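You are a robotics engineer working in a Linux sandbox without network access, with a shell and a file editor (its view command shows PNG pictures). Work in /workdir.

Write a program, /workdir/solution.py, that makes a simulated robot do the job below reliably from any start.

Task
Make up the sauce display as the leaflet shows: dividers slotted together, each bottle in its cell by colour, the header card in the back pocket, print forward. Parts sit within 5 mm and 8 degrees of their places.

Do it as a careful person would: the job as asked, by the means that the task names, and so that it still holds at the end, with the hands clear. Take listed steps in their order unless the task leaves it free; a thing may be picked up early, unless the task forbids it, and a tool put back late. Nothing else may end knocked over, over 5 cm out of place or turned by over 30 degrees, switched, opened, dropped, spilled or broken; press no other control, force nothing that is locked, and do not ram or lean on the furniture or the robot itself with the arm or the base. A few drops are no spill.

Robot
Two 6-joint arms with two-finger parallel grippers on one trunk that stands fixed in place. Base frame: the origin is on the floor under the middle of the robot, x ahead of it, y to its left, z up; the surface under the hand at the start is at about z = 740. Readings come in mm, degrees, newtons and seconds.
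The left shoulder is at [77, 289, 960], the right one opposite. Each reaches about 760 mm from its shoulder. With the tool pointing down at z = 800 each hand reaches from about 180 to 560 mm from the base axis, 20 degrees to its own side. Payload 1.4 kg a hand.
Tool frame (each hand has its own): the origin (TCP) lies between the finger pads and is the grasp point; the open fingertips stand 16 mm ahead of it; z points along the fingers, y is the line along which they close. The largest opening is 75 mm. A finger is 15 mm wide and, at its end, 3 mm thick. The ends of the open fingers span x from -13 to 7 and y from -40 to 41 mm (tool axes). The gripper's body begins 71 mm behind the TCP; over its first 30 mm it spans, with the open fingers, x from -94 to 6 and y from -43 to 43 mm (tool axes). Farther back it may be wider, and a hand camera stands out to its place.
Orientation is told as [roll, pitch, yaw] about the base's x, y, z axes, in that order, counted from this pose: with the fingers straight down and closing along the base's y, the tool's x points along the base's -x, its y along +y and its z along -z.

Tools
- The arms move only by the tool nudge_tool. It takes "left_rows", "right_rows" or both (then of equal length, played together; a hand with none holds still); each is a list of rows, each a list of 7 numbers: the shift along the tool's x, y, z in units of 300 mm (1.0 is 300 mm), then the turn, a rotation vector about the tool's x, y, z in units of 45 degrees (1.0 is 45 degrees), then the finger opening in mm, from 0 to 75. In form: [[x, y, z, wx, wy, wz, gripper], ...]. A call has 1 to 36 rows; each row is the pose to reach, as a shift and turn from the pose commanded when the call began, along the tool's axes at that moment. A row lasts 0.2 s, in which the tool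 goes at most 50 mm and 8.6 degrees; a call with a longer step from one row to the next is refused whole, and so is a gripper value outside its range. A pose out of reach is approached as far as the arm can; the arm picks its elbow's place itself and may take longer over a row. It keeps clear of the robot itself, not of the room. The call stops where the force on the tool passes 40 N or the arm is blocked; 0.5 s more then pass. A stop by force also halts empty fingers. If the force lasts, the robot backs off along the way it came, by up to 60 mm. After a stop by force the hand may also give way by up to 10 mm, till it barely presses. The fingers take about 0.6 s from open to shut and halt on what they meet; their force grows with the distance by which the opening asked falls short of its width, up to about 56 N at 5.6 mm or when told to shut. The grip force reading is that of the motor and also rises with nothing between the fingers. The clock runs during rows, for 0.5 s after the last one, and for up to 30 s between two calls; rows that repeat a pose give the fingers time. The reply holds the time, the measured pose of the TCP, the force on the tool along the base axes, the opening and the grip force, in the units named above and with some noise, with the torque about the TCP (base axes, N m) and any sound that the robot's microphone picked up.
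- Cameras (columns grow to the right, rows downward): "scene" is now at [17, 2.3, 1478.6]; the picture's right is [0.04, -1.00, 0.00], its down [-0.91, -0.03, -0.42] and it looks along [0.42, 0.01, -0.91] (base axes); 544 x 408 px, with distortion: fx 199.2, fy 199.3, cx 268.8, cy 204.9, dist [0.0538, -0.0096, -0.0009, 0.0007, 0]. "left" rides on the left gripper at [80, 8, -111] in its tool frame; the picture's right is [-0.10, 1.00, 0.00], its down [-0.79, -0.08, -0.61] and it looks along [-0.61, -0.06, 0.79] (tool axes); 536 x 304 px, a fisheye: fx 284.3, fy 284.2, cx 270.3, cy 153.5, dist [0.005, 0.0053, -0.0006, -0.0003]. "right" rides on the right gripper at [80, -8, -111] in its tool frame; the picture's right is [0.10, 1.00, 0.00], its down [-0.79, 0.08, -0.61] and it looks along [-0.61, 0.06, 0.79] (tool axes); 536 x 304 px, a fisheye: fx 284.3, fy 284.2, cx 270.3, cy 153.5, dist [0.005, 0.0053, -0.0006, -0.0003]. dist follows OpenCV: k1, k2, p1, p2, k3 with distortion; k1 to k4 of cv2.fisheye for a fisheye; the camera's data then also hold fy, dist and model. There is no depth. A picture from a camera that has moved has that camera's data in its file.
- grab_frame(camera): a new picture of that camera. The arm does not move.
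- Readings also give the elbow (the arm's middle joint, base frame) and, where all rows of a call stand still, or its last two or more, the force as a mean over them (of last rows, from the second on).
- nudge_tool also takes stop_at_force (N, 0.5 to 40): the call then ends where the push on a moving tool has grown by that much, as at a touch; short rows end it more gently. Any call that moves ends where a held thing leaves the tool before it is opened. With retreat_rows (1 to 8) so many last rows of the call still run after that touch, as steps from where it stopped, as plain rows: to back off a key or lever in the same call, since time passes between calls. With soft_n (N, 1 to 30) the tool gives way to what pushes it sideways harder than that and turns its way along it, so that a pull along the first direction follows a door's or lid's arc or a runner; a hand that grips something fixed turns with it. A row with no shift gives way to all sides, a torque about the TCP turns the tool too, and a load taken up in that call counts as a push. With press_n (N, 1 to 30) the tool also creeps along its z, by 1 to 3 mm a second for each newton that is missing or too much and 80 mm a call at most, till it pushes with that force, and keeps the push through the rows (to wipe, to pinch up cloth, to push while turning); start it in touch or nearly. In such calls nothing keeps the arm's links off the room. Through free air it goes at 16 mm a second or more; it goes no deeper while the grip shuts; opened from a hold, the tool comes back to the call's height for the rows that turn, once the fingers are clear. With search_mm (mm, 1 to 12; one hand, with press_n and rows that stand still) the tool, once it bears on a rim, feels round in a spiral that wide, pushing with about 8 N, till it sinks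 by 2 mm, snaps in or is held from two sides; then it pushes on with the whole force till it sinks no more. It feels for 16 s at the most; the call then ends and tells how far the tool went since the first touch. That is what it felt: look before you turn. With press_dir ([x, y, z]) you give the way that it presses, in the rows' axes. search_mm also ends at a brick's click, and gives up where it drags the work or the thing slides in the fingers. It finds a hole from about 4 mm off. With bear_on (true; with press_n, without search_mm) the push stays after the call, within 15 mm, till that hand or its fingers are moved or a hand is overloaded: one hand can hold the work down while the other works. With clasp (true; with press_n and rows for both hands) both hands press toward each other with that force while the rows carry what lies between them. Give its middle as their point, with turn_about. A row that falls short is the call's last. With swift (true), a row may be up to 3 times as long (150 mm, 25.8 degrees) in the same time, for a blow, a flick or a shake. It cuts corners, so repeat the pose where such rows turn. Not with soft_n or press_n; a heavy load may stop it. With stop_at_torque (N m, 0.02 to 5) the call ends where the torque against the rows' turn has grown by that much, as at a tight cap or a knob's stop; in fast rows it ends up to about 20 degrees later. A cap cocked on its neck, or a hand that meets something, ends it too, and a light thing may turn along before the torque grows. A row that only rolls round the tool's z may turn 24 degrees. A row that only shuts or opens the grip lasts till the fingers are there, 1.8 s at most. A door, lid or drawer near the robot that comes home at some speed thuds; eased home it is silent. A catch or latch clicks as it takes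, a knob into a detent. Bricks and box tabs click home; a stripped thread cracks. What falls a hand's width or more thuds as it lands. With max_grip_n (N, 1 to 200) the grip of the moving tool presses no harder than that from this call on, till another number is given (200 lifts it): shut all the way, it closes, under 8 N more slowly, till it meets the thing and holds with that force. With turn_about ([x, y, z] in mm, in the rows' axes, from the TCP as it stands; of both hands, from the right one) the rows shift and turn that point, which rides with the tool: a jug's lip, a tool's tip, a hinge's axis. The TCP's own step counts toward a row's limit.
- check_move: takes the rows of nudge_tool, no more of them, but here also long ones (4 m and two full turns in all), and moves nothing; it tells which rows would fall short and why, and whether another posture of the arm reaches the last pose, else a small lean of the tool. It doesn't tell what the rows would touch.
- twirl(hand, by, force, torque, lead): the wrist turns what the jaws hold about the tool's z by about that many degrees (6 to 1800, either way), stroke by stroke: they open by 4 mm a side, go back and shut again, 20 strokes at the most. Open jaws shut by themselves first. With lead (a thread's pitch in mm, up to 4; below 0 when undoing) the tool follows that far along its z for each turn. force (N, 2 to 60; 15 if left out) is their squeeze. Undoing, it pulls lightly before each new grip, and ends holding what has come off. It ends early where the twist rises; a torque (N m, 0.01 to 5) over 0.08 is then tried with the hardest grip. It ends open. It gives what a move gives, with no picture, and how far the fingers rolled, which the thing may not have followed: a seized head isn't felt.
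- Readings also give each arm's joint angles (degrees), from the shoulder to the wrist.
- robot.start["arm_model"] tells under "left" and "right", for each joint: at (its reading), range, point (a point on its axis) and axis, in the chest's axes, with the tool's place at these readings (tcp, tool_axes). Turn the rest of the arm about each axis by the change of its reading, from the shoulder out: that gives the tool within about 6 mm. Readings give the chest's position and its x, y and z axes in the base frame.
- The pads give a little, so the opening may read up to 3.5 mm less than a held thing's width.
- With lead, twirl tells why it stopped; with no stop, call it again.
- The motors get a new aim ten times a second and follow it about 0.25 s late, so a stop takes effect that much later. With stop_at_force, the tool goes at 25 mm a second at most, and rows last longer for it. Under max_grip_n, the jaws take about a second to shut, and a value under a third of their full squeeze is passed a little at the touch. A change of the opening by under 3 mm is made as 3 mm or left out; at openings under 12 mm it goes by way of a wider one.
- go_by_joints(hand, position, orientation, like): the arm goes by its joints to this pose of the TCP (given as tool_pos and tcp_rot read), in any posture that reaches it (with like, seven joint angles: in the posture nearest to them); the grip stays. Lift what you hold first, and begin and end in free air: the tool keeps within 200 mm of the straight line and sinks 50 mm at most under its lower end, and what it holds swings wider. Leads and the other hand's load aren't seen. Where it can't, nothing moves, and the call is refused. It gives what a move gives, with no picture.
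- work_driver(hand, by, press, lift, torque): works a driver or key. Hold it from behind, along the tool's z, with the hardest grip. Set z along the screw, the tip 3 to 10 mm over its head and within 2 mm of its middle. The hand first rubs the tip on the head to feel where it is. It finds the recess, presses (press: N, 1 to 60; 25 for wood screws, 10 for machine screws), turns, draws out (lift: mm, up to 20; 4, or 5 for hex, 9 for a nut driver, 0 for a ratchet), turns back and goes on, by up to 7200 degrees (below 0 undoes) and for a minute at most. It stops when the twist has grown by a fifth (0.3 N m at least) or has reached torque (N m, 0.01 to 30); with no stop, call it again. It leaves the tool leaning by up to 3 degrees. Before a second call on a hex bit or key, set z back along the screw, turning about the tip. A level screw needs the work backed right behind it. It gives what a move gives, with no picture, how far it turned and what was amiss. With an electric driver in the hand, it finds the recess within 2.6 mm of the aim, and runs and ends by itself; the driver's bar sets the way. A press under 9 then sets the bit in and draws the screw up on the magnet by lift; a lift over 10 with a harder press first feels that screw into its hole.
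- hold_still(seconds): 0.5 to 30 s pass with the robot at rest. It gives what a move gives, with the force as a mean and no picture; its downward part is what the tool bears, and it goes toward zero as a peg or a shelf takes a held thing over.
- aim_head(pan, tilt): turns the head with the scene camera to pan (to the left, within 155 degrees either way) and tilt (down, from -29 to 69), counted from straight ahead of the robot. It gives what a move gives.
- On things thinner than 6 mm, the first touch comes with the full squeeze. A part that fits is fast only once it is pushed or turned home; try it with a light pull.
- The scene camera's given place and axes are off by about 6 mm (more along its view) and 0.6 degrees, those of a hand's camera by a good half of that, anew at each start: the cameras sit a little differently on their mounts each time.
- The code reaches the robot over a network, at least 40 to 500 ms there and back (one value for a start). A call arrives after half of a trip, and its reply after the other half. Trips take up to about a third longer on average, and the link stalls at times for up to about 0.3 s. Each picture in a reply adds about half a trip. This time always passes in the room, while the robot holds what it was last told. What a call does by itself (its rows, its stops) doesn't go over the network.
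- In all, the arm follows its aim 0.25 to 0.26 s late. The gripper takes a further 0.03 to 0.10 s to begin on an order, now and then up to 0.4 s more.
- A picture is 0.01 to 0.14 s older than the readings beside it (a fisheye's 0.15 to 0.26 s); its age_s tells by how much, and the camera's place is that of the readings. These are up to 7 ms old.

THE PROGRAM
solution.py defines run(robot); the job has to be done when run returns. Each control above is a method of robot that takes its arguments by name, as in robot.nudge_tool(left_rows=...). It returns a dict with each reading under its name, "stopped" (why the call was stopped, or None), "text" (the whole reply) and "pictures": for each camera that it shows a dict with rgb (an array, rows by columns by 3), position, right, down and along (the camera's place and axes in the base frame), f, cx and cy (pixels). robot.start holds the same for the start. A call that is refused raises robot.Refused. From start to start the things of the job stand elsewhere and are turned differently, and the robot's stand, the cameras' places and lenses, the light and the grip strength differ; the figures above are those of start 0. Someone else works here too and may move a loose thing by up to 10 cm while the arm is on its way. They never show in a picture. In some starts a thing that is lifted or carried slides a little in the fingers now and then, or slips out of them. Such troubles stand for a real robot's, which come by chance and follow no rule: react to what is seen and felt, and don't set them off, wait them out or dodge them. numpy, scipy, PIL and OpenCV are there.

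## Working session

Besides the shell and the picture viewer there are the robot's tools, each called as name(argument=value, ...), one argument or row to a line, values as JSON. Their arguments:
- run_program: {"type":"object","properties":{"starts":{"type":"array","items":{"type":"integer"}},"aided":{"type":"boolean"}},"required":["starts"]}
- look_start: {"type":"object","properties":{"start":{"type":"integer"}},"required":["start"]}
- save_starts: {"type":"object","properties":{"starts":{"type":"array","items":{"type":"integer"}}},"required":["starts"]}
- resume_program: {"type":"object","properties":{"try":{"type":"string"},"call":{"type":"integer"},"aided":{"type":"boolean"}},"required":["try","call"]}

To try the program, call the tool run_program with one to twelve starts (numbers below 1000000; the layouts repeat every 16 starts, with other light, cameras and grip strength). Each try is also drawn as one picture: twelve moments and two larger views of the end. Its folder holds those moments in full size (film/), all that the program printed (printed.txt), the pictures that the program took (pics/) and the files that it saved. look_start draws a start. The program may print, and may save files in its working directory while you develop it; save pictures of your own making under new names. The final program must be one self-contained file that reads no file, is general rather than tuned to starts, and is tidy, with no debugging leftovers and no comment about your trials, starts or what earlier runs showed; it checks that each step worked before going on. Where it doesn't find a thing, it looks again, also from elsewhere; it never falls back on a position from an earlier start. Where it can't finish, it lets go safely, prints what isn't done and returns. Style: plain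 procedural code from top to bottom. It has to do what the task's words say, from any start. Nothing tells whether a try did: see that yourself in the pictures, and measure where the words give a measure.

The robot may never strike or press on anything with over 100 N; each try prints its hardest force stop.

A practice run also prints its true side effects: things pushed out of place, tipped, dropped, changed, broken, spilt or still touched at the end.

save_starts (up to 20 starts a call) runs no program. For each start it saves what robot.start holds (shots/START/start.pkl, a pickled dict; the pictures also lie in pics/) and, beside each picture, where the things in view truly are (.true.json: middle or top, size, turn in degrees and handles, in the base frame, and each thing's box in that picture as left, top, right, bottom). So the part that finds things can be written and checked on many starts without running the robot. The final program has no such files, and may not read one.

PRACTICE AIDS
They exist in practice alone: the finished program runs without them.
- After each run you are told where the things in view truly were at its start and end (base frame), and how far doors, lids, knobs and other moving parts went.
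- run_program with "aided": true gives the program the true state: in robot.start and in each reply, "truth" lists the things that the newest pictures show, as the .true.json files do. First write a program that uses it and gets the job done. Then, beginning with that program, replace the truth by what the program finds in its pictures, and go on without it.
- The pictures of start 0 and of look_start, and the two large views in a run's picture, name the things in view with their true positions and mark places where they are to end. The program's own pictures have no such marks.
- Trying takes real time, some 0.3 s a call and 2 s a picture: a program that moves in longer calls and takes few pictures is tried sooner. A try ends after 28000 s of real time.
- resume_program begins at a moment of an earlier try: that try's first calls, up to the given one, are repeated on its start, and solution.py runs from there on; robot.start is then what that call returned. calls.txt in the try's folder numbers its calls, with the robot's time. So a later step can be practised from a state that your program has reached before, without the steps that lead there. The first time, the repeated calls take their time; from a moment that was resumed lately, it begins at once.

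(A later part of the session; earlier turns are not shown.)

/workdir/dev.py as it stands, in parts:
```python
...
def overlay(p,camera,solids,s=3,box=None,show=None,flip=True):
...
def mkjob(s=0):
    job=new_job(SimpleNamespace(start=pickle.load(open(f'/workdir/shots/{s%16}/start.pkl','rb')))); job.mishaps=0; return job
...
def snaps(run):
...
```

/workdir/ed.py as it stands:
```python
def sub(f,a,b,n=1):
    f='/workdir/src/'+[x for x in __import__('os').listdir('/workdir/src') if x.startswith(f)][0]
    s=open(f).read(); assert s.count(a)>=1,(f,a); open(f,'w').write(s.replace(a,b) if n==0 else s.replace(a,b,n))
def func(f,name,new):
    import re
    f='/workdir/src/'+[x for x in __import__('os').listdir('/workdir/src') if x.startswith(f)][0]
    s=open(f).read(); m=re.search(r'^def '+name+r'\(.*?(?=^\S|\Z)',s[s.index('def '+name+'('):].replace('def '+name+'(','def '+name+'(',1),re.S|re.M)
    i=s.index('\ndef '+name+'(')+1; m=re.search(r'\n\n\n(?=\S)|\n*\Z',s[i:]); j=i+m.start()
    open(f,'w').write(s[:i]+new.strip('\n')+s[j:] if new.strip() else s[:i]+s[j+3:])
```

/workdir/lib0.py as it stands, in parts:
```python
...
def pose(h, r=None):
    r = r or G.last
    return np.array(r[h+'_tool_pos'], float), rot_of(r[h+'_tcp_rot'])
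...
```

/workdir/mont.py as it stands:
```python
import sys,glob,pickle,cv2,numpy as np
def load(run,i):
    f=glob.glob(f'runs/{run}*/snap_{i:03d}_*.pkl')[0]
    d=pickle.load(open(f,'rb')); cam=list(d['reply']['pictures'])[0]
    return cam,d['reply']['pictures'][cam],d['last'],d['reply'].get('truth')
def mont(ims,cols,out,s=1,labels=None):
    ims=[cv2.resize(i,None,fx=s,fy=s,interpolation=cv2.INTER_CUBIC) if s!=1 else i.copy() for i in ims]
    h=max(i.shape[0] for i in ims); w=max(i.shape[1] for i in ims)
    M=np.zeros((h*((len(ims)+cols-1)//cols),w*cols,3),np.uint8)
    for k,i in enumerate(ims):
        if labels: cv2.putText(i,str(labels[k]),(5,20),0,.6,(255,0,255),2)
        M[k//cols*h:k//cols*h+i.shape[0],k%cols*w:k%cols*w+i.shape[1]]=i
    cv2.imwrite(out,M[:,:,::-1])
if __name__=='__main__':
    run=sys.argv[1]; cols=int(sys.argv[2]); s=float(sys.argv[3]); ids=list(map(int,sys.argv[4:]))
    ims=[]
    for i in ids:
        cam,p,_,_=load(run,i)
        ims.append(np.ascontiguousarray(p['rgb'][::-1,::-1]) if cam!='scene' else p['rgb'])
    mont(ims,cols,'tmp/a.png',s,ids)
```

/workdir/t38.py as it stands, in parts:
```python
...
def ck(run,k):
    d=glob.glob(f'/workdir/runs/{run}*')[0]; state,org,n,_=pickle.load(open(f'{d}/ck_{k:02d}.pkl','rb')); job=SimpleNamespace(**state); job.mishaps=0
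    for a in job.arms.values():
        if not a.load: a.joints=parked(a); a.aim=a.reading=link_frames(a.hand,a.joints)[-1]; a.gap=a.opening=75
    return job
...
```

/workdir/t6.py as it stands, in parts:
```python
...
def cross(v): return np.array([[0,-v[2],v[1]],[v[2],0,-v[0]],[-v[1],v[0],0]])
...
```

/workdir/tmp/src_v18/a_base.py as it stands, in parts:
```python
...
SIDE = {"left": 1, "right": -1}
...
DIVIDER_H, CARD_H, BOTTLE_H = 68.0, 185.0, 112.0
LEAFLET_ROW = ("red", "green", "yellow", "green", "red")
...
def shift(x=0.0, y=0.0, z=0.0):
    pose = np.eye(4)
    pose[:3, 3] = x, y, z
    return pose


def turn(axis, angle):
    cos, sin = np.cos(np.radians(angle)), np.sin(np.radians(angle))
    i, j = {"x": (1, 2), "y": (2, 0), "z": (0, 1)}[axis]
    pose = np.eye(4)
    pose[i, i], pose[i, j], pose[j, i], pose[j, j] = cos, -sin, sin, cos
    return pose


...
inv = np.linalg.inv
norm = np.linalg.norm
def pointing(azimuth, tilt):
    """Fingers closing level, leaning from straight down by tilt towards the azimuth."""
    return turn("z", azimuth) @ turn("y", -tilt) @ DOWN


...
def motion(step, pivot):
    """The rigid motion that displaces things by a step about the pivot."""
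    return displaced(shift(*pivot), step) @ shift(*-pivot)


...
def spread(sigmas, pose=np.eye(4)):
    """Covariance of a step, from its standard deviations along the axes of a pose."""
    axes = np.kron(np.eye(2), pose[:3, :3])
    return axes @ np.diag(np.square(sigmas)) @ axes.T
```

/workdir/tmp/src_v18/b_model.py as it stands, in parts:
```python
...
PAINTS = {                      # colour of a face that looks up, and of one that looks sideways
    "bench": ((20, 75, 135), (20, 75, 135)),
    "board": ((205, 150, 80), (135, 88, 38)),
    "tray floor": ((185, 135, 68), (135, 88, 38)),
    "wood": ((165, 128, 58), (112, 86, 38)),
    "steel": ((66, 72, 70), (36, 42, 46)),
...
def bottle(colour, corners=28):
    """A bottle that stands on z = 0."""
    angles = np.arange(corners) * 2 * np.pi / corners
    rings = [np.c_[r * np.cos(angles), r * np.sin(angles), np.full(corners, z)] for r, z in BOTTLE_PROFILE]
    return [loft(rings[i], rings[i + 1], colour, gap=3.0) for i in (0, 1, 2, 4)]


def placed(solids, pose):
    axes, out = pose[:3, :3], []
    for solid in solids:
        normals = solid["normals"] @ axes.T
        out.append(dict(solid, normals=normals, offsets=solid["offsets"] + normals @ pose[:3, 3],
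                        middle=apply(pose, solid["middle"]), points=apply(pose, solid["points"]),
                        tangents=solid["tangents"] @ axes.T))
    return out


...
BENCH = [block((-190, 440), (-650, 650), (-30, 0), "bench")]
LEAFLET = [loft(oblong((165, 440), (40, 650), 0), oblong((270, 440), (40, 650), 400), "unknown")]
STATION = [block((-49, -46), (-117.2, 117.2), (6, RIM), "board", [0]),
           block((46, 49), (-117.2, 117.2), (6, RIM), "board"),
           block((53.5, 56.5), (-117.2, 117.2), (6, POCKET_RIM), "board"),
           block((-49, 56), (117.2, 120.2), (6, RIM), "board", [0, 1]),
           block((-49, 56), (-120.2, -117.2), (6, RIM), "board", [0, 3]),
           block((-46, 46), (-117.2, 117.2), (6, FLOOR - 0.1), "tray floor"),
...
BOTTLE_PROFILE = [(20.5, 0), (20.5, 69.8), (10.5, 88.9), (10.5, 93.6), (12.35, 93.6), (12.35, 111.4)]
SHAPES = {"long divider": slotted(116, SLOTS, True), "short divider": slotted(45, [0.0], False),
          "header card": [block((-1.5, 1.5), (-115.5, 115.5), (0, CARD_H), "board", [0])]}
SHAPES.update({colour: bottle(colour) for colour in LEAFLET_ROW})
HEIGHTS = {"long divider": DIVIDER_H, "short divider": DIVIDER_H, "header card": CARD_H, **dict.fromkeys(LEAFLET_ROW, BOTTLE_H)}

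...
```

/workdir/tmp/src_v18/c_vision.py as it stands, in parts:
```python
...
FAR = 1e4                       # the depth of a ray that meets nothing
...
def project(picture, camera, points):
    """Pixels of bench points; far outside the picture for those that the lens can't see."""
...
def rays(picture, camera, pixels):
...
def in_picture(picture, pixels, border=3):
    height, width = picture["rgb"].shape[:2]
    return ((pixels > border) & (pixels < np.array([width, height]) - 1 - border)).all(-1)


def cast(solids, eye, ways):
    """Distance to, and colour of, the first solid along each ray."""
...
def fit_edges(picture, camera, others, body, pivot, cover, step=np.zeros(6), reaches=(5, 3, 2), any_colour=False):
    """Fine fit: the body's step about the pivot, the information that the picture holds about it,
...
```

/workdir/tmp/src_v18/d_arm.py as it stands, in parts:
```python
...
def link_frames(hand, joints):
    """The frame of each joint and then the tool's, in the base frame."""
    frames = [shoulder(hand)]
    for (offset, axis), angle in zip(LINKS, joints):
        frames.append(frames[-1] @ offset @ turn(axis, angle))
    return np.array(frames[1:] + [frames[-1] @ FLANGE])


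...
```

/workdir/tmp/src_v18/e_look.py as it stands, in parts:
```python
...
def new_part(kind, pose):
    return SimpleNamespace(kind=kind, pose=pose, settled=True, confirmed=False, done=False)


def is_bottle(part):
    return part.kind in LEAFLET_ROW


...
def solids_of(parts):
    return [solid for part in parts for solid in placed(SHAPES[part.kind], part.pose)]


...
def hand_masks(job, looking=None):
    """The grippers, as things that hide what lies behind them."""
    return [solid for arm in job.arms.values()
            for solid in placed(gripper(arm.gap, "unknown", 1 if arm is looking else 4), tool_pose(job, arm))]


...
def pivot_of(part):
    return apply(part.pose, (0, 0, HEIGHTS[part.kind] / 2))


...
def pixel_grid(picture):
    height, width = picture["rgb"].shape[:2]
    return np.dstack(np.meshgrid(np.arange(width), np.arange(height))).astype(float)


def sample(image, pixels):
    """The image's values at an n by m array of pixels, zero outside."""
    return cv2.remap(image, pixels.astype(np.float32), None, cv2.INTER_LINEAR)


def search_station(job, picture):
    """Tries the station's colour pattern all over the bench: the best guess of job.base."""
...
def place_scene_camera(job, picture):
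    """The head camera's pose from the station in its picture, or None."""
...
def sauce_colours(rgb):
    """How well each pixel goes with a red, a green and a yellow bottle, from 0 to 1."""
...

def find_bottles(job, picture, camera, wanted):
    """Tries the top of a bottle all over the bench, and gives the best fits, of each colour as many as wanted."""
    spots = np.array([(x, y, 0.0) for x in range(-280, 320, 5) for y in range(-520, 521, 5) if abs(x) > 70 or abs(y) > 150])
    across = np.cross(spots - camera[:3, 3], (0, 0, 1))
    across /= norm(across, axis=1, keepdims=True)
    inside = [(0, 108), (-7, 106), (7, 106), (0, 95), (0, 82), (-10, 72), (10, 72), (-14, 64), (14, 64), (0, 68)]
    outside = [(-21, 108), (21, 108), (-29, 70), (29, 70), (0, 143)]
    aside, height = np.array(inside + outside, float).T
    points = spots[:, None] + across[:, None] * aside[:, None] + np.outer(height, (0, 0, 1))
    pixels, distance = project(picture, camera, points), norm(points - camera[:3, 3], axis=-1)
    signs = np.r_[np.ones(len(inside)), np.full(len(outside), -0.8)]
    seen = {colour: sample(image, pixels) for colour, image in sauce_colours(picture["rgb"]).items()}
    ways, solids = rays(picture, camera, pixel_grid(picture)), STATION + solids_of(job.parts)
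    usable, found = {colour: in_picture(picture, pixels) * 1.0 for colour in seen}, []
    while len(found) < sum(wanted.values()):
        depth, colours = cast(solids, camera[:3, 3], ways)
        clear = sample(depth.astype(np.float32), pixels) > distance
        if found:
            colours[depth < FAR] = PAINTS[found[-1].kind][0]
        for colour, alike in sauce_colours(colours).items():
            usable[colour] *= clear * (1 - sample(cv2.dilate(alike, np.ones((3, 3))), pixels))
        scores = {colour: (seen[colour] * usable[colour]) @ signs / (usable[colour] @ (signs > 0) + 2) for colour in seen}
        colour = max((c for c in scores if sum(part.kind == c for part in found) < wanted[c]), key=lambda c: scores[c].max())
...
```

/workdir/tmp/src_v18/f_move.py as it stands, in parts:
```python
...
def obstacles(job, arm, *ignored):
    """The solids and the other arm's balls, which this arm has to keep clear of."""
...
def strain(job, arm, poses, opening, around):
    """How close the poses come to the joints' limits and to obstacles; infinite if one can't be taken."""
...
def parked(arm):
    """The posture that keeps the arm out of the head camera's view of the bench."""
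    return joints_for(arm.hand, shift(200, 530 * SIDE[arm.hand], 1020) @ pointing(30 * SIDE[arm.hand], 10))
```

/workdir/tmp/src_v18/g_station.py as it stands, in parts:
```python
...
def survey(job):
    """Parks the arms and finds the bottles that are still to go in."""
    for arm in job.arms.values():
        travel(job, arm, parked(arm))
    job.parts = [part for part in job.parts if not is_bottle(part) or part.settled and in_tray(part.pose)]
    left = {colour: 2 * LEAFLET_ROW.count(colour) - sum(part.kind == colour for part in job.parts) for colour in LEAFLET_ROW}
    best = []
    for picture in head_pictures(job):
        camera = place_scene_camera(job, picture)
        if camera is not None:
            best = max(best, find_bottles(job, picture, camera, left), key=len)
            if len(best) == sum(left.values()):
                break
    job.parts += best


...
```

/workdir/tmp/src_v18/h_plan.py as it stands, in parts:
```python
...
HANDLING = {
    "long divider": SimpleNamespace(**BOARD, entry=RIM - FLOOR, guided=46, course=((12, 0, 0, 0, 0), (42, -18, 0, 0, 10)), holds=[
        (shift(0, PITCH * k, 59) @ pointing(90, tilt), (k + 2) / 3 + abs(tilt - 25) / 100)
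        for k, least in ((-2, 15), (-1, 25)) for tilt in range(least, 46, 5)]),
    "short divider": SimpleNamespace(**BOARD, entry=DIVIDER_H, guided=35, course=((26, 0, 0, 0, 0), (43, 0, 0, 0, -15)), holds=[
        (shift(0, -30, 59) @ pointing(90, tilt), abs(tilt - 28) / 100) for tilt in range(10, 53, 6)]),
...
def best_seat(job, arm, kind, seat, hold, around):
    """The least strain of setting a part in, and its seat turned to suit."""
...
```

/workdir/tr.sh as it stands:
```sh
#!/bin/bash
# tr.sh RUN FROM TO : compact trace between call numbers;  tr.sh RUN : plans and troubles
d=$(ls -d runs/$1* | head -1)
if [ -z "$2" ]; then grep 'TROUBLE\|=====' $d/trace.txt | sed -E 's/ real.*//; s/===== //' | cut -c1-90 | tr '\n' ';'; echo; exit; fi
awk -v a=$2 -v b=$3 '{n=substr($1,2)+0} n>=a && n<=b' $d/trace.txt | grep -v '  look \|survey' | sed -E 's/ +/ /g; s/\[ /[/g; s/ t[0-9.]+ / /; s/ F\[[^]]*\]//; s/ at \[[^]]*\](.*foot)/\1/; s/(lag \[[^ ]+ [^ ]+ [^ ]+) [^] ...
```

```bash
cd /workdir; cat t50.py; for r in 016 019 020 021; do python3 t50.py $r 2>&1 | cut -c1-230; done; ls runs/020_start104; cat runs/020_start104/printed.txt | head
```

```text
from dev import *
import re
for pre in sys.argv[1:]:
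 for d in sorted(glob.glob(f'runs/{pre}*')):
    L,st=pickle.load(open(d+'/log.pkl','rb')); txt=open(d+'/trace.txt').read()
    N=[x for x in L if x[1]=='nudge_tool']; print(d[5:],'lifts',txt.count('-- take'),'slides',sorted({m[2] for m in re.finditer(r'\[(\d+)\]\s+slid (\S+)',txt) if float(m[2])>5})[:12], 'other',[m[1]+m[2][:30] for m in re.finditer(r'\[(\d+)\] TROUBLE(.*)',txt) if 'held thing' not in m[2]])
    for i,(n,name,k,r) in enumerate(N):
        if r['stopped'] and 'held thing' in r['stopped']:
            h='left' if '(left' in r['stopped'] or 'right_rows' not in k else 'right'
            g=[x for x in N[:i] if 'max_grip_n' in x[2] and h+'_rows' in x[2]][-1]
            p=[x for x in N[:i] if h+'_rows' in x[2]][-1]; at=np.array(g[3][h+'_tool_pos'])
            T=[x[3]['truth'] for x in L if x[0]>n and x[1]=='grab_frame' and x[2]['camera']=='scene'][:2]
            T=[t for t in T[-1] if 'bottle' in t['name']] if T else []
            t=min(T,key=lambda t:norm((t['centre']-at)[:2])-60*(t['tilt']>20)*(norm((t['centre']-at)[:2])<130))
            print('   ',n,h[0],r['stopped'][11:16],'/',len(k[h+'_rows']),'n',n-g[0],'prev %3.0f now %3.0f'%(p[3][h+'_tool_pos'][2]-at[2],r[h+'_tool_pos'][2]-at[2]),'rot',np.round(g[3][h+'_tcp_rot']),'gap',r[h+'_finger_gap'],'->',np.round((t['centre']-at)[:2]),t['centre'][2],'tilt',t['tilt'],r.get('heard',''))
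016_start64 lifts 16 slides [] other []
016_start65 lifts 18 slides [] other []
016_start66 lifts 17 slides [] other []
016_start67 lifts 16 slides [] other []
016_start68 lifts 18 slides [] other ['502 a move ended early: out of re']
016_start69 lifts 16 slides [] other []
016_start70 lifts 17 slides [] other []
    355 r row 4 / 8 n 4 prev  19 now  71 rot [  0. -43. -15.] gap 0.0 -> [-12.   2.] 796.0 tilt 0 
016_start71 lifts 16 slides [] other []
016_start72 lifts 5 slides [] other ['236 the part is not within reach', '242 the part is not within reach', '248 the part is not within reach', '254 the part is not within reach', '260 the part is not within reach', '266 the part
016_start73 lifts 18 slides [] other []
016_start78 lifts 17 slides [] other []
016_start79 lifts 17 slides [] other []
019_start81 lifts 1 slides [] other ['69 the part is not within reach', '73 the part is not within reach', '77 the part is not within reach', '81 the part is not within reach', '85 the part is not within reach', '89 the part is no
019_start82 lifts 17 slides [] other []
019_start83 lifts 16 slides ['5.8', '6.0'] other []
019_start84 lifts 18 slides [] other ['556 the part does not stand in it']
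019_start86 lifts 17 slides [] other []
019_start88 lifts 23 slides ['5.6', '5.7'] other ['449 the part is not within reach']
019_start89 lifts 19 slides [] other ['789 the part binds where it stand', '811 no such part is to be seen', '827 no such part is to be seen', '843 no such part is to be seen', '859 no such part is to be seen', '875 no such part i
019_start90 lifts 22 slides [] other ['111 a move ended early: out of re', '150 a move ended early: out of re', '188 a move ended early: out of re', '227 a move ended early: out of re']
019_start91 lifts 16 slides [] other []
019_start92 lifts 16 slides [] other []
019_start94 lifts 20 slides ['5.3'] other ['813 the part does not stand in it']
    410 r row 5 / 5 n 1 prev   0 now  28 rot [ -1. -47.  15.] gap 10.3 -> [-11.   9.] 796.0 tilt 0 
019_start95 lifts 17 slides [] other []
020_start100 lifts 17 slides [] other []
020_start101 lifts 16 slides [] other []
020_start102 lifts 16 slides [] other []
020_start104 lifts 22 slides ['13.9', '14.3', '14.4'] other ['363 the part has slid in the fing']
    380 l row 3 / 3 n 13 prev  -1 now   1 rot [ -0. -41.  16.] gap 0.0 -> [3. 0.] 796.0 tilt 0 
    398 l row 5 / 5 n 1 prev   0 now  22 rot [ -2. -44. -13.] gap 0.0 -> [-9.  3.] 796.0 tilt 0 
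    421 l row 5 / 7 n 6 prev  13 now  73 rot [ -2. -51.   3.] gap 0.0 -> [-24.  -5.] 796.0 tilt 0 
020_start105 lifts 18 slides [] other []
020_start106 lifts 18 slides [] other []
    430 l row 5 / 5 n 1 prev   0 now  28 rot [  3. -33. -18.] gap 0.0 -> [-5. -2.] 796.0 tilt 0 
    493 r row 4 / 7 n 4 prev  23 now 100 rot [  1. -38.  72.] gap 0.0 -> [ 1. -2.] 796.0 tilt 0 
020_start110 lifts 19 slides [] other ['530 the part binds where it stand']
    297 l row 5 / 5 n 1 prev   0 now  26 rot [ -1. -52.  15.] gap 0.0 -> [-15.   1.] 796.0 tilt 0 
020_start111 lifts 16 slides [] other []
020_start96 lifts 16 slides [] other []
020_start97 lifts 15 slides ['5.4', '5.5'] other ['674 no such part is to be seen', '686 no such part is to be seen', '698 no such part is to be seen', '710 no such part is to be seen', '722 no such part is to be seen', '734 no su
    373 l row 5 / 7 n 4 prev  24 now 118 rot [ -0. -36.  74.] gap 0.0 -> [-74.   7.] 20.0 tilt 90 thud
020_start98 lifts 18 slides [] other []
020_start99 lifts 16 slides [] other []
021_start104 lifts 40 slides [] other ['478 the part is not where it was', '489 the part is not where it was', '952 the part is not where it was', '963 the part is not where it was']
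    142 l row 6 / 7 n 4 prev  22 now 116 rot [ -0. -22.   2.] gap 0.0 -> [75. -5.] 760.0 tilt 90 
021_start106 lifts 40 slides ['19.1', '19.3', '19.5', '5.1'] other ['511 the part has slid in the fing']
    1006 l row 6 / 6 n 5 prev 112 now  40 rot [  2. -25. -18.] gap 0.0 -> [-1. -2.] 796.0 tilt 0 
021_start110 lifts 40 slides ['21.3', '21.7'] other []
    95 l row 5 / 6 n 5 prev 119 now  45 rot [ -0. -24.  15.] gap 0.0 -> [-22.  14.] 20.0 tilt 90 thud
021_start17 lifts 40 slides ['21.5', '21.6', '21.7'] other ['973 the part has slid in the fing']
    91 l row 5 / 5 n 1 prev   0 now  28 rot [  3. -29.  13.] gap 0.0 -> [-11.  -3.] 796.0 tilt 0 
    413 r row 5 / 7 n 5 prev  24 now 101 rot [ -0. -38.   2.] gap 0.0 -> [-5.  1.] 796.0 tilt 0 
    605 l row 5 / 5 n 1 prev   0 now  29 rot [  3. -29.  13.] gap 0.0 -> [-11.  -4.] 796.0 tilt 0 
    751 l row 4 / 6 n 5 prev 118 now  68 rot [  4. -14. -63.] gap 0.0 -> [-10.  64.] 796.0 tilt 0 thud, thud
    923 l row 5 / 5 n 1 prev   0 now  29 rot [  3. -29.  13.] gap 0.0 -> [-8. -3.] 796.0 tilt 0 
021_start70 lifts 40 slides ['20.5', '20.7'] other ['118 the part has slid in the fing', '914 the part is not where it was', '926 the part is not where it was', '937 the part is not where it was', '948 the part is not where it was
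    194 r row 7 / 7 n 4 prev  21 now 120 rot [ -2. -22. -60.] gap 0.0 -> [74. -4.] 760.0 tilt 90 
    336 l row 4 / 7 n 4 prev  19 now  82 rot [  1. -26.  14.] gap 0.0 -> [-7. -0.] 796.0 tilt 0 
    852 r row 7 / 7 n 4 prev  17 now 114 rot [  2. -22.  14.] gap 0.0 -> [-81.   6.] 760.0 tilt 90 thud
021_start94 lifts 40 slides [] other []
    91 l row 5 / 5 n 1 prev   0 now  26 rot [ -1. -24. -14.] gap 0.5 -> [-8.  0.] 796.0 tilt 0 
021_start97 lifts 40 slides [] other []
calls.txt
ck_01.pkl
ck_02.pkl
ck_03.pkl
ck_04.pkl
ck_05.pkl
ck_06.pkl
ck_07.pkl
ck_08.pkl
ck_09.pkl
ck_10.pkl
ck_11.pkl
ck_12.pkl
ck_13.pkl
ck_14.pkl
ck_15.pkl
ck_16.pkl
film
film.png
log.pkl
pics
printed.txt
snaps.pkl
solution.py
trace.txt
yellow: the part has slid in the fingers
yellow: a move ended early: stopped in row 3 (left hand): the held thing left the tool; the commanded pose is now the measured one
yellow: a move ended early: stopped in row 5 (left hand): the held thing left the tool; the commanded pose is now the measured one
yellow: a move ended early: stopped in row 5 (left hand): the held thing left the tool; the commanded pose is now the measured one
```

```bash
cd /workdir; cat dev.py; cat t49.py | head -30; ls runs/021_start70/pics | sed -n '1,5p;200,215p'; ./tr.sh 021_start70 190 215 | head -40
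```

```text
import os; os.environ.setdefault('OMP_NUM_THREADS','1'); os.environ.setdefault('OPENBLAS_NUM_THREADS','1')
import glob,pickle,time,sys
for f in sorted(glob.glob('/workdir/src/[a-y]_*.py')): exec(compile(open(f).read(),f,'exec'))
from mont import mont,load
np.set_printoptions(precision=2,suppress=True,linewidth=170)
def overlay(p,camera,solids,s=3,box=None,show=None,flip=True):
    im=cv2.resize(p['rgb'],None,fx=s,fy=s,interpolation=cv2.INTER_CUBIC)
    sh=solids if show is None else show
    if sh:
        X=np.vstack([x['points'] for x in sh]); T=np.vstack([x['tangents'] for x in sh])
        i,_,lk=match_edges(p,camera,solids,X,T,2,True); off,hh=best_offsets(lk,2)
        for (u,v),o,h in zip((project(p,camera,X[i])+.5)*s-.5,off,hh): cv2.circle(im,(int(round(u)),int(round(v))),1,(255,255,255) if h>.6 and abs(o)<1 else (255,0,255) if h>.6 else (0,255,255),-1)
    if box is not None: im=im[int(max(0,box[1])*s):int(box[3]*s),int(max(0,box[0])*s):int(box[2]*s)]
    return np.ascontiguousarray(im[::-1,::-1] if p['model']=='fisheye' and flip else im)
def true_parts(tr,org):
    out=[]
    for t in tr:
        if t['name'] in('display tray','leaflet') or not('bottle' in t['name'] or t['name'] in SHAPES): continue
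        n=t['name']; k=n.split()[0] if 'bottle' in n else n
        c=np.array(t['centre'])-org; c[2]=t['foot_top_z'][0]-740
        if n=='header card': c[2]=6
        out.append((k,shift(*c)@turn('z',90 if n=='short divider' else 0)))
    return out
def mkjob(s=0):
    job=new_job(SimpleNamespace(start=pickle.load(open(f'/workdir/shots/{s%16}/start.pkl','rb')))); job.mishaps=0; return job
def truth_of(s):
    import json
    T={}
    for f in glob.glob(f'/workdir/shots/{s%16}/pics/*.true.json'):
        for t in json.load(open(f))['things']: T[t['name'],tuple(t['centre'])]=t
    T=list(T.values()); x,y,_=[t for t in T if t['name']=='long divider'][0]['centre']
    return T,np.array([x+130,y,740.])
def snaps(run):
    d=glob.glob(f'/workdir/runs/{run}*')[0]; S,org=pickle.load(open(d+'/snaps.pkl','rb'))
    try: idx=pickle.load(open(d+'/idx.pkl','rb'))
    except Exception:
        idx={int(cv2.imread(f).sum()):f for f in glob.glob(d+'/pics/*.png')}; pickle.dump(idx,open(d+'/idx.pkl','wb'))
    out=[]
    for n,p,key,cam,kind,pose,rest,hands,a,truth in S:
        out.append(SimpleNamespace(n=n,p=p,file=idx[key],cam=cam,kind=kind,pose=pose,rest=rest,hands=hands,args=a,truth=truth,org=org,run=run))
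    return out
def unpack(s):
    p=dict(s.p,rgb=cv2.imread(s.file)[...,::-1].copy())
    others=BENCH+STATION+solids_of([new_part(k,T) for k,T in s.rest])+[x for g,T,own in s.hands for x in placed(gripper(g,'unknown',1 if own else 4),T)]
    return p,others,new_part(s.kind,s.pose.copy())
def crop(s,part=None,size=360,half=None):
    p,others,pt=unpack(s); pt=part or pt; body=solids_of([pt]); u=project(p,s.cam,edge_points(body)); u=u[u[:,0]>-500]
    c=(u.min(0)+u.max(0))/2; h=half or max(u.max(0)-u.min(0))/2+12; k=size/(2*h)
    im=overlay(p,s.cam,others+body,k,show=body,flip=False)
    im=cv2.getRectSubPix(im,(size,size),tuple(map(float,c*k))); im=np.ascontiguousarray(im[::-1,::-1])
    cv2.putText(im,f'{s.run}:{s.n}',(3,14),0,.5,(255,255,255),1); return im
from dev import *
import re
for d in sorted(glob.glob('runs/0*')):
    try: L,st=pickle.load(open(d+'/log.pkl','rb')); L=[(n,name,k,r) for n,name,k,r in L]
    except Exception: continue
    N=[x for x in L if x[1]=='nudge_tool']
    for i,(n,name,k,r) in enumerate(N):
        if r['stopped'] and 'held thing' in r['stopped'] and 'both' not in r['stopped']:
            h='left' if '(left' in r['stopped'] or 'right_rows' not in k else 'right'
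            g=[x for x in N[:i] if 'max_grip_n' in x[2] and h+'_rows' in x[2]][-1]
            p=[x for x in N[:i] if h+'_rows' in x[2]][-1]
            print(d[5:],n,h[0],r['stopped'][11:16],'of',len(k[h+'_rows']),'grip call',g[0],'dt %.1f'%(r['clock']-g[3]['clock']),'z0 %.0f zprev %.0f znow %.0f'%(g[3][h+'_tool_pos'][2],p[3][h+'_tool_pos'][2],r[h+'_tool_pos'][2]),'xy',np.round(g[3][h+'_tool_pos'][:2]),'pitch',g[3][h+'_tcp_rot'][1],'gap',g[3][h+'_finger_gap'],r[h+'_finger_gap'],'F',g[3][h+'_gripper_force'],r[h+'_gripper_force'],[l for l in r['text'].split('\n') if 'sound' in l or 'thud' in l])
000_left.json
000_left.png
000_right.json
000_right.png
000_scene.json
276_left.png
279_right.json
279_right.png
280_left.json
280_left.png
288_right.json
288_right.png
290_right.json
290_right.png
296_right.json
296_right.png
297_left.json
297_left.png
300_right.json
300_right.png
301_left.json
[190] R n2 at [-39.4 -366.4 106. ] lag [-1.5 -1.4 -2.2] gap 24.1 
[191] R n5 at [-40.5 -365.7 126.4] lag [4.1 -0.8 9.3] gap 24.1 
[193] part green R119/0.62 L0/0.00 R121/0.60 L0/0.00 R94/0.86 L0/0.00 foot [-47.1 -365.1 20.3] up [3.6 -0.9] yaw 30 e [0.5 0.1 0.2] tilt 3 yaw -136.0
[194] TROUBLE a move ended early: stopped in row 7 (right hand): the held thing left the tool; the commanded pose is now the measured one
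[197] TRUTH l[-130,0,40]y-90 s[95,250,40]y0 s[95,195,40]y0 s[95,-195,40]y0 s[95,-250,40]y0 h[125,0,98]y-90 r[-171,303,56] r[-26,163,56] g[-98,169,56] g[-31,402,56] y[-172,-307,56] y[-42,241,
[198] R n2 at [-41.6 -366.2 224.8] lag [-0.1 0.3 0.2] gap 15.0 
[199] R n6 at [-18.6 -367.9 260.5] lag [4.9 -1. 9.2] gap 15.0 
[200] L n3 at [-362.9 524.9 280.8] lag [-1.7 0.4 0.3] gap 40.0 
[201] R n19 at [-371.3 -538.2 282. ] lag [-0.6 0.9 0.4] gap 15.0 
[202] plan lift 7 green [-98.3 169.1]
[202] -- take
[203] L n21 at [-123.8 169.3 160.9] lag [0.3 -0.1 -1.5] gap 62.1 
[204] part green L122/0.80 foot [-98.5 169.1 0.1] up [-0. -0.] yaw 90 e [-0.5 0.1 0.1] tilt 0 yaw -64.0
[205] L n4 at [-113.4 168.3 135.3] lag [0.7 0.5 -0.9] gap 62.1 
[206] part green L124/0.79 foot [-98.5 169.3 0.1] up [-0. -0.] yaw 90 e [-0.6 0.3 0.1] tilt 0 yaw -64.0
[207] L n3 at [-104.9 168.4 118.1] lag [1. 1.6 -1.2] gap 62.1 
[208] L n3 at [-99.1 168.9 110.5] lag [-1.1 2.1 -1.1] gap 62.1 
[209] L n3 at [-98.7 169.7 106.8] lag [-1. 1.7 -2.7] gap 62.1 
[210] L n2 at [-99.7 170.5 104.9] lag [0.1 0.9 -0.8] gap 24.1 
[211] L n5 at [-102. 170.5 125.9] lag [4.9 0.2 8.9] gap 24.1 
[213] part green L120/0.71 R0/0.00 foot [-103.9 171.5 20.8] up [1.9 -0.3] yaw 90 e [-1. 0.2 -0.2] tilt 1 yaw -64.0
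[214] L n7 lag [2.7 -0.6 8.8] gap 24.1 foot [-109.4 172.9 112.5]
[214] -- put_back
[214] -- set_in
[215] L n6 lag [2.1 -0.8 2.4] gap 24.1 foot [-101.5 170.5 36.9]
[215] -- lower
```

```bash
cd /workdir; cat t33.py; cat t48.py | head -30; sed -n 1,25p t38.py; ls shots | head -40 | tr '\n' ' '
```

```text
# show header views with overlay at the true pose (approx) : RUN n1 n2 ...
from dev import *
S=snaps(sys.argv[1]); ims=[]
for n in map(int,sys.argv[2:]):
    seen=set()
    for s in S:
        if s.n==n and s.file not in seen:
            seen.add(s.file); p,others,pt=unpack(s); body=solids_of([pt])
            ims.append(overlay(p,s.cam,others+body,1.6,show=body))
cv2.imwrite('tmp/o.png',np.vstack([np.hstack(ims[i:i+2]) for i in range(0,len(ims)-1,2)])[...,::-1])
from t38 import *
for run,k in (('019_start81',2),('019_start88',2),('019_start88',4),('019_start90',2),('016_start72',4),('016_start72',5),('019_start89',2)):
    job=ck(run,k); job.elbow_room=50; t=time.time()
    kind,x,y=leaflet_steps()[k-1]; seat=seat_of(job,kind,x,y); parts=[p for p in job.parts if p.kind==kind and not p.done]; s=''
    for i in range(5):
        plan=choose(job,parts,seat); c=plan.cost>GOOD_ENOUGH and clearing_plan(job,parts,seat,plan.cost); s+=' %.1f'%plan.cost
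        if not c: break
        s+=f' {c.part.kind}{c.part.pose[:2,3].round()}>{c.seat[:2,3]}'; c.part.pose=shift(*c.seat[:3,3])
    print(run,k,s,'%.0fs'%(time.time()-t))
from dev import *
def ck(run,k):
    d=glob.glob(f'/workdir/runs/{run}*')[0]; state,org,n,_=pickle.load(open(f'{d}/ck_{k:02d}.pkl','rb')); job=SimpleNamespace(**state); job.mishaps=0
    for a in job.arms.values():
        if not a.load: a.joints=parked(a); a.aim=a.reading=link_frames(a.hand,a.joints)[-1]; a.gap=a.opening=75
    return job
if __name__=='__main__':
  for k,y in ((4,-23.7),(5,23.7)):
    job=ck('016_start72',k); seat=shift(0,y,FLOOR)@turn('z',90)
    parts=[p for p in job.parts if p.kind=='short divider' and not p.done]
    nob=SimpleNamespace(**{**vars(job),'parts':[p for p in job.parts if not is_bottle(p)]})
    for arm in job.arms.values():
        print(k,arm.hand,'seat',[round(best_seat(job,arm,'short divider',seat,h,obstacles(job,arm))[0],1) for h,_ in HANDLING['short divider'].holds])
        for p in parts:
            for j in (job,nob): print('   take',p.pose[:2,3],[round(min(q.cost for q in ways_to_take(j,arm,p,h,obstacles(j,arm,p))),1) for h,_ in HANDLING['short divider'].holds])
0 1 10 11 12 13 14 15 2 3 4 5 6 7 8 9 
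```

```bash
cd /workdir; cp -r src tmp/src_v19; cat > t51.py <<'E'
from t38 import *
K='fallen red'; SHAPES[K]=SHAPES['red']; HEIGHTS[K]=BOTTLE_H
HANDLING[K]=SimpleNamespace(**{**vars(HANDLING['red']),'width':41,'opening':68,'let_go':68,'turns':range(-180,180,20),'holds':[(shift(-3,0,60)@pointing(0,t)@turn('z',r),0) for t in (40,50,60,70) for r in (0,180)]})
job=ck('020_start104',int(sys.argv[1]))
rng=np.random.default_rng(0)
print([(p.kind[0],p.pose[:2,3].round().tolist()) for p in job.parts if is_bottle(p) and not p.done])
for x,y in ((-100,330),(-150,200),(20,350),(-100,-330),(-110,-160)):
  s=''
  for h in range(0,360,30):
    part=new_part(K,shift(x,y,20.5)@turn('z',h)@turn('y',90)@shift(z=-56))
    keep=[p for p in job.parts if not is_bottle(p) or p.done or norm(p.pose[:2,3]-(x,y))>float(sys.argv[2])]
    j=SimpleNamespace(**{**vars(job),'parts':keep+[part]})
    best=(np.inf,)
    for arm in job.arms.values():
        if SIDE[arm.hand]*y<-50: continue
        for hold,_ in HANDLING[K].holds:
            g=min(strain(j,arm,[gr,shift(z=30)@gr,gr@shift(z=-60)],68,obstacles(j,arm,part)) for gr in [part.pose@hold])
            if g==np.inf: continue
            pl=min(best_seat(j,arm,K,shift(a,b*np.sign(y)),hold,obstacles(j,arm,part))[0] for a,b in ((x,abs(y)),(-60,300),(0,420),(-150,420)))
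            best=min(best,(g+pl,g,pl,np.degrees(np.arccos(-hold[2,2])),hold[1,1]))
    s+=' %d:'%h+('--' if best[0]==np.inf else '%.1f/%d%s'%(best[0],best[3],'' if best[4]>0 else 'f'))
  print((x,y),s)
E
time python3 t51.py 8 400; python3 t51.py 8 80
```

```text
[('r', [-82.0, -440.0]), ('r', [-59.0, 252.0]), ('g', [-62.0, 174.0]), ('g', [65.0, -405.0]), ('y', [-155.0, -302.0]), ('r', [-39.0, -320.0]), ('r', [6.0, 205.0]), ('g', [-162.0, -198.0])]
(-100, 330)  0:-- 30:-- 60:-- 90:1.6/70 120:1.1/50 150:1.3/40f 180:1.3/40f 210:1.4/50f 240:1.3/40f 270:1.3/50 300:1.2/50 330:2.1/70
(-150, 200)  0:1.6/70 30:1.5/70 60:1.3/70 90:1.0/50 120:1.1/50 150:1.5/50f 180:1.8/50f 210:1.7/50f 240:1.4/40f 270:1.2/59 300:1.8/70 330:1.4/70
(20, 350)  0:-- 30:-- 60:-- 90:-- 120:3.3/59f 150:1.2/40f 180:1.2/40f 210:1.2/40f 240:1.2/40f 270:1.5/40f 300:-- 330:--
(-100, -330)  0:-- 30:-- 60:2.3/70 90:1.5/59 120:1.1/50 150:1.3/40f 180:1.4/50f 210:1.4/50f 240:1.2/40f 270:1.2/50 300:1.3/59 330:2.0/70
(-110, -160)  0:-- 30:-- 60:-- 90:-- 120:1.9/70 150:1.6/50f 180:1.3/40f 210:1.2/40f 240:1.1/40f 270:1.2/40f 300:1.2/50 330:--
[('r', [-82.0, -440.0]), ('r', [-59.0, 252.0]), ('g', [-62.0, 174.0]), ('g', [65.0, -405.0]), ('y', [-155.0, -302.0]), ('r', [-39.0, -320.0]), ('r', [6.0, 205.0]), ('g', [-162.0, -198.0])]
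(-100, 330)  0:-- 30:-- 60:-- 90:1.6/70 120:1.1/50 150:1.3/40f 180:1.3/40f 210:1.4/40f 240:-- 270:2.7/70f 300:-- 330:--
(-150, 200)  0:-- 30:-- 60:-- 90:2.1/70 120:1.1/50 150:1.6/50f 180:1.8/50f 210:1.7/50f 240:1.5/40f 270:2.1/59 300:-- 330:--
(20, 350)  0:-- 30:-- 60:-- 90:-- 120:3.3/59f 150:1.3/40f 180:1.2/40f 210:1.4/50f 240:-- 270:-- 300:-- 330:--
(-100, -330)  0:-- 30:-- 60:2.3/70 90:-- 120:-- 150:2.2/40f 180:2.3/40f 210:2.3/50f 240:2.5/59f 270:-- 300:3.3/59f 330:--
(-110, -160)  0:-- 30:-- 60:-- 90:-- 120:1.9/70 150:1.8/70 180:1.8/40f 210:1.7/40f 240:-- 270:2.5/50f 300:1.6/70 330:--
real	1m0.947s
user	0m57.955s
sys	0m2.478s
```

```bash
cd /workdir; cat > e5.py <<'E'
from ed import *
sub('b','''SHAPES.update({colour: bottle(colour) for colour in LEAFLET_ROW})
HEIGHTS = {"long divider": DIVIDER_H, "short divider": DIVIDER_H, "header card": CARD_H, **dict.fromkeys(LEAFLET_ROW, BOTTLE_H)}''',
'''FALLEN = {colour: "fallen " + colour for colour in LEAFLET_ROW}
BOTTLES = {kind: bottle(colour) for colour in LEAFLET_ROW for kind in (colour, FALLEN[colour])}
SHAPES.update(BOTTLES)
HEIGHTS = {"long divider": DIVIDER_H, "short divider": DIVIDER_H, "header card": CARD_H, **dict.fromkeys(BOTTLES, BOTTLE_H)}''')
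sub('b','''def placed(solids, pose):''','''def lying(heading):
    """The pose of a bottle that lies with its shoulder over the origin and its cap towards the heading."""
    return shift(z=BOTTLE_PROFILE[0][0]) @ turn("z", heading) @ turn("y", 90) @ shift(z=-75)


def placed(solids, pose):''')
sub('e','''    return part.kind in LEAFLET_ROW
''','''    return part.kind in BOTTLES


def is_lying(part):
    return part.pose[2, 2] < 0.5
''')
func('e','find_bottles','''
def find_bottles(job, picture, camera, wanted, stances):
    """Tries the top of a bottle all over the bench, in each of the stances, and gives the best fits,
    of each colour as many as wanted."""
    sauces = {colour: image for colour, image in sauce_colours(picture["rgb"]).items() if wanted.get(colour)}
    spots, stances = np.array([(x, y, 0.0) for x in range(-280, 320, 5) for y in range(-520, 521, 5) if abs(x) > 70 or abs(y) > 150]), np.array(stances)
    necks = [project(picture, camera, spots[:, None] + stances[:, :3] @ (0, 0, height, 1)) for height in (80, 106)]
    at, stance = np.nonzero(sum(sample(image, pixels) for image in sauces.values() for pixels in necks) + np.zeros(necks[0].shape[:2]))
    spots, feet, axes = spots[at], spots[at] + stances[stance, :3, 3], stances[stance, :3, 2]
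    across = np.cross(feet - camera[:3, 3], axes)
    across /= norm(across, axis=1, keepdims=True)
    inside = [(0, 108), (-7, 106), (7, 106), (0, 95), (0, 82), (-10, 72), (10, 72), (-14, 64), (14, 64), (0, 68)]
    outside = [(-21, 108), (21, 108), (-29, 70), (29, 70), (0, 143)]
    aside, height = np.array(inside + outside, float).T
    points = feet[:, None] + across[:, None] * aside[:, None] + axes[:, None] * height[:, None]
    pixels, distance = project(picture, camera, points), norm(points - camera[:3, 3], axis=-1)
    signs = np.r_[np.ones(len(inside)), np.full(len(outside), -0.8)]
    seen = {colour: sample(image, pixels) for colour, image in sauces.items()}
    ways, solids = rays(picture, camera, pixel_grid(picture)), STATION + solids_of(job.parts)
    usable, found = {colour: in_picture(picture, pixels) * 1.0 for colour in seen}, []
    while len(spots) and len(found) < sum(wanted.values()):
        depth, colours = cast(solids, camera[:3, 3], ways)
        clear = sample(depth.astype(np.float32), pixels) > distance
        if found:
            colours[depth < FAR] = PAINTS[found[-1].kind][0]
        alike = sauce_colours(colours)
        for colour in seen:
            usable[colour] *= clear * (1 - sample(cv2.dilate(alike[colour], np.ones((3, 3))), pixels))
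        scores = {colour: (seen[colour] * usable[colour]) @ signs / (usable[colour] @ (signs > 0) + 2) for colour in seen}
        colour = max((c for c in scores if sum(part.kind == c for part in found) < wanted[c]), key=lambda c: scores[c].max())
        best = scores[colour].argmax()
        if scores[colour][best] < 0.5:
            break
        near = norm(spots - spots[best], axis=1)
        spot = np.average(spots, 0, (near < 20) * (scores[colour] - scores[colour][best] + 0.1).clip(0))
        part = new_part(colour, shift(*spot) @ stances[stance[best]])
        others = BENCH + LEAFLET + STATION + solids_of(job.parts + found) + hand_masks(job)
        cover = spread([8, 8, 0.01, 0.01, 0.01, 10 if is_lying(part) else 0.01])
        exact = fit_edges(picture, camera, others, solids_of([part]), spot, cover, reaches=(2, 2, 2), any_colour=True)
        if exact.share > 0.25:
            part.pose = motion(exact.step * (1, 1, 0, 0, 0, is_lying(part)), spot) @ part.pose
            part.dbg = (scores[colour][best], exact.share, exact.count, len(spots))
            found.append(part)
            solids = solids_of([part])
        for weights in usable.values():
            weights[near < (38 if exact.share > 0.25 else 15)] = 0
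    return found
''')
sub('g','find_bottles(job, picture, camera, left)','find_bottles(job, picture, camera, left, [shift()])')
E
python3 e5.py; cat > t52.py <<'E'
from t38 import *
import json
def head_after(run,n):
    d=glob.glob(f'runs/{run}*')[0]; L,st=pickle.load(open(d+'/log.pkl','rb')); org=pickle.load(open(d+'/snaps.pkl','rb'))[1]
    fs=sorted(glob.glob(d+'/pics/*_scene.png')); sc=[x for x in L if x[1]=='grab_frame' and x[2]['camera']=='scene']
    fs=fs[len(fs)-len(sc):]; i=[i for i,x in enumerate(sc) if x[0]>n][1]
    return dict(sc[i][3]['pictures']['scene'],rgb=cv2.imread(fs[i])[...,::-1].copy()),sc[i][3]['truth'],org
def tpose(t,org):
    c=np.array(t['centre'])-org
    return shift(c[0],c[1],0) if t['tilt']<45 else shift(c[0],c[1],20.5)@turn('z',t['yaw']+90)@turn('y',90)@shift(z=-56)
if __name__=='__main__':
  ims=[]
  for run,n in (('021_start70',194),('021_start70',852),('021_start104',142)):
    job=ck(run,1); p,T,org=head_after(run,n); cam=place_scene_camera(job,p)
    B=[new_part(t['name'].split()[0],tpose(t,org)) for t in T if 'bottle' in t['name']]
    boards=[q for q in job.parts if not is_bottle(q)]
    for b in B:
        job.parts=boards+[q for q in B if q is not b]; t=time.time(); s=''
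        for st in ([shift()],[lying(h) for h in range(0,360,15)]):
            for f in find_bottles(job,p,cam,{b.kind:1},st): s+=f' | {(pivot_of(f)-pivot_of(b))[:2].round()} ax {f.pose[:3,2]@b.pose[:3,2]:.2f} {np.array(f.dbg)}'
        print(run[9:],b.kind,'LY' if is_lying(b) else '  ',s,'%.1fs'%(time.time()-t))
E
python3 t52.py
```

```text
Traceback (most recent call last):
  File "/workdir/t52.py", line 14, in <module>
    job=ck(run,1); p,T,org=head_after(run,n); cam=place_scene_camera(job,p)
  File "/workdir/t38.py", line 3, in ck
    d=glob.glob(f'/workdir/runs/{run}*')[0]; state,org,n,_=pickle.load(open(f'{d}/ck_{k:02d}.pkl','rb')); job=SimpleNamespace(**state); job.mishaps=0
                                                                       ~~~~^^^^^^^^^^^^^^^^^^^^^^^^^^^^
FileNotFoundError: [Errno 2] No such file or directory: '/workdir/runs/021_start70/ck_01.pkl'
```

```bash
cd /workdir; python3 - <<'E'
s=open('t52.py').read()
s=s.replace("job=ck(run,1); p,T,org=head_after(run,n);","p,T,org=head_after(run,n); job=bare(org);")
s=s.replace("if __name__","""def bare(org):
    job=mkjob(0); job.base=inv(shift(*org))
    for a in job.arms.values(): a.joints=parked(a); a.aim=a.reading=link_frames(a.hand,a.joints)[-1]; a.gap=a.opening=75
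    return job
if __name__""")
open('t52.py','w').write(s)
E
python3 t52.py
```

```text
Traceback (most recent call last):
  File "/workdir/t52.py", line 24, in <module>
    for f in find_bottles(job,p,cam,{b.kind:1},st): s+=f' | {(pivot_of(f)-pivot_of(b))[:2].round()} ax {f.pose[:3,2]@b.pose[:3,2]:.2f} {np.array(f.dbg)}'
             ~~~~~~~~~~~~^^^^^^^^^^^^^^^^^^^^^^^^^
  File "/workdir/src/e_look.py", line 169, in find_bottles
    seen = {colour: sample(image, pixels) for colour, image in sauces.items()}
                    ~~~~~~^^^^^^^^^^^^^^^
  File "/workdir/src/e_look.py", line 113, in sample
    return cv2.remap(image, pixels.astype(np.float32), None, cv2.INTER_LINEAR)
           ~~~~~~~~~^^^^^^^^^^^^^^^^^^^^^^^^^^^^^^^^^^^^^^^^^^^^^^^^^^^^^^^^^^
cv2.error: OpenCV(4.12.0) /io/opencv/modules/imgproc/src/imgwarp.cpp:1713: error: (-215:Assertion failed) dst.cols < SHRT_MAX && dst.rows < SHRT_MAX && src.cols < SHRT_MAX && src.rows < SHRT_MAX in function 'remap'
```

```bash
cd /workdir; cat > e5.py <<'E'
from ed import *
func('e','sample','''
def sample(image, pixels):
    """The image's values at an n by m array of pixels, zero outside."""
    pixels = pixels.astype(np.float32)
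    return np.concatenate([cv2.remap(image, pixels[i:i + 30000], None, cv2.INTER_LINEAR) for i in range(0, len(pixels), 30000)])
''')
sub('e','''    at, stance = np.nonzero(sum(sample(image, pixels) for image in sauces.values() for pixels in necks) + np.zeros(necks[0].shape[:2]))
''','''    at, stance = np.nonzero(sum(sample(image, pixels) for image in sauces.values() for pixels in necks) > 0.3)
    if not len(at):
        return []
''')
sub('e','while len(spots) and len(found)','while len(found)')
E
python3 e5.py; python3 t52.py
```

```text
70 red     | [ 2. -2.] ax 1.00 [   0.83    0.83  222.   2991.  ] | [14.  7.] ax 0.00 [    0.83     0.65   200.   74317.  ] 0.6s
70 red     | [ 3. -1.] ax 1.00 [   0.83    0.72  151.   2991.  ] | [28.  8.] ax 0.00 [    0.83     0.65   151.   74317.  ] 0.5s
70 green     | [7. 2.] ax 1.00 [  0.83   0.52 165.   613.  ] | [ -38. -339.] ax 0.00 [    0.83     0.49   185.   20257.  ] 0.4s
70 green     | [-3.  4.] ax 1.00 [  0.83   0.72 212.   613.  ] | [-105. -572.] ax 0.00 [    0.83     0.49   185.   20257.  ] 0.4s
70 yellow     | [1. 2.] ax 1.00 [   0.83    0.98  196.   1691.  ] | [ 26. -20.] ax 0.00 [    0.83     0.45   163.   65377.  ] 0.6s
70 yellow     | [-2. -4.] ax 1.00 [   0.83    0.9   226.   1691.  ] | [22.  7.] ax 0.00 [    0.8      0.83   214.   65377.  ] 0.5s
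70 green     | [-117.   19.] ax 1.00 [  0.8    0.45 199.   613.  ] | [-70.   6.] ax 0.00 [    0.83     0.7    193.   20257.  ] 0.4s
70 green LY  | [-187.  210.] ax 0.00 [  0.8    0.45 199.   613.  ] | [-171.  202.] ax 0.98 [    0.83     0.49   185.   20257.  ] 0.4s
70 red     | [-2.  2.] ax 1.00 [   0.83    0.8   161.   2991.  ] | [11. -6.] ax 0.00 [    0.83     0.61   200.   74317.  ] 0.6s
70 red     | [ 4. -3.] ax 1.00 [   0.83    0.79  156.   2991.  ] | [ 41. -27.] ax 0.00 [    0.83     0.45   146.   74317.  ] 0.6s
70 red     | [-4.  2.] ax 1.00 [   0.83    0.77  218.   2986.  ] | [ 8. 12.] ax 0.00 [    0.83     0.65   200.   74228.  ] 0.6s
70 red     | [-7. -1.] ax 1.00 [   0.83    0.79  136.   2986.  ] | [19.  7.] ax 0.00 [    0.83     0.7    147.   74228.  ] 0.6s
70 green     | [-6. -1.] ax 1.00 [  0.83   0.49 164.   556.  ] | [  79. -359.] ax 0.00 [    0.83     0.63   197.   18145.  ] 0.4s
70 green     | [ 0. -5.] ax 1.00 [  0.83   0.73 212.   556.  ] | [  20. -596.] ax 0.00 [    0.83     0.63   197.   18145.  ] 0.4s
70 yellow     | [-1. -3.] ax 1.00 [   0.83    0.99  192.   1699.  ] | [ 24. -26.] ax 0.00 [    0.83     0.44   169.   65375.  ] 0.6s
70 yellow     | [-1.  1.] ax 1.00 [   0.82    0.89  226.   1699.  ] | [23. 12.] ax 0.00 [    0.79     0.8    214.   65375.  ] 0.5s
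70 green LY  | [80. -7.] ax 0.00 [  0.83   0.62 159.   556.  ] | [102. -15.] ax 0.96 [    0.83     0.59   214.   18145.  ] 0.4s
70 green LY  | [-70. 191.] ax 0.00 [  0.83   0.68 145.   556.  ] | [-48. 183.] ax 0.96 [    0.83     0.63   197.   18145.  ] 0.4s
70 red     | [-1. -0.] ax 1.00 [   0.83    0.77  161.   2986.  ] | [14. -8.] ax 0.00 [    0.83     0.69   185.   74228.  ] 0.6s
70 red     | [-3.  4.] ax 1.00 [   0.83    0.71  156.   2986.  ] | [ 34. -19.] ax 0.00 [    0.83     0.51   147.   74228.  ] 0.6s
104 red LY  | [-87. -19.] ax 0.00 [   0.61    0.32  227.   2558.  ] | [-63.   1.] ax 0.30 [    0.64     0.47   181.   67622.  ] 0.7s
104 red     | [-7. -2.] ax 1.00 [   0.52    0.49   84.   2558.  ] | [60.  7.] ax 0.00 [    0.54     0.5    114.   67622.  ] 1.8s
104 green     | [-1.  0.] ax 1.00 [  0.83   0.57 204.   570.  ] | [17. 11.] ax 0.00 [    0.83     0.48   176.   20465.  ] 0.4s
104 green     | [ 2. -6.] ax 1.00 [  0.83   0.74 199.   570.  ] | [18. 17.] ax 0.00 [    0.83     0.59   193.   20465.  ] 0.4s
104 yellow     | [3. 3.] ax 1.00 [   0.83    0.9   195.   1934.  ] | [ 8. -0.] ax 0.00 [    0.8      0.48   192.   74993.  ] 0.7s
104 yellow     | [ 5. -2.] ax 1.00 [   0.82    0.76   92.   1934.  ] | [74. 38.] ax 0.00 [    0.83     0.34    32.   74993.  ] 0.5s
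104 green     | [4. 2.] ax 1.00 [  0.83   0.7  173.   570.  ] | [22. -0.] ax 0.00 [    0.83     0.57   204.   20465.  ] 0.4s
104 green     | [-8. -2.] ax 1.00 [  0.83   0.89 199.   570.  ] | [ 35. -24.] ax 0.00 [    0.83     0.56   199.   20465.  ] 0.4s
104 red     | [-1. -2.] ax 1.00 [   0.83    0.65  159.   2558.  ] | [37.  1.] ax 0.00 [    0.8      0.37   149.   67622.  ] 0.6s
104 red     | [1. 2.] ax 1.00 [   0.83    0.82  212.   2558.  ] | [18. -1.] ax 0.00 [    0.83     0.6    216.   67622.  ] 0.6s
```

```bash
cd /workdir; cat > t53.py <<'E'
from t52 import *
ims=[]
for run,n in (('021_start70',194),('021_start70',852),('021_start104',142)):
    p,T,org=head_after(run,n); job=bare(org); cam=place_scene_camera(job,p)
    B=[new_part(t['name'].split()[0],tpose(t,org)) for t in T if 'bottle' in t['name']]
    print([(t['name'][0],(np.array(t['centre'])-org).round().tolist(),t['tilt'],t['yaw']) for t in T if 'bottle' in t['name'] and t['tilt']>5])
    ims.append(overlay(p,cam,BENCH+STATION+solids_of(B),4,box=(110,130,420,230),show=solids_of([b for b in B if is_lying(b)])))
cv2.imwrite('tmp/o.png',np.vstack(ims)[...,::-1])
E
python3 t53.py
```

```text
[('g', [35.0, -372.0, 20.0], 90, -95.0)]
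[('g', [-115.0, -174.0, 20.0], 90, -94.0), ('g', [35.0, -372.0, 20.0], 90, -95.0)]
[('r', [20.0, 246.0, 20.0], 90, -119.0)]
```

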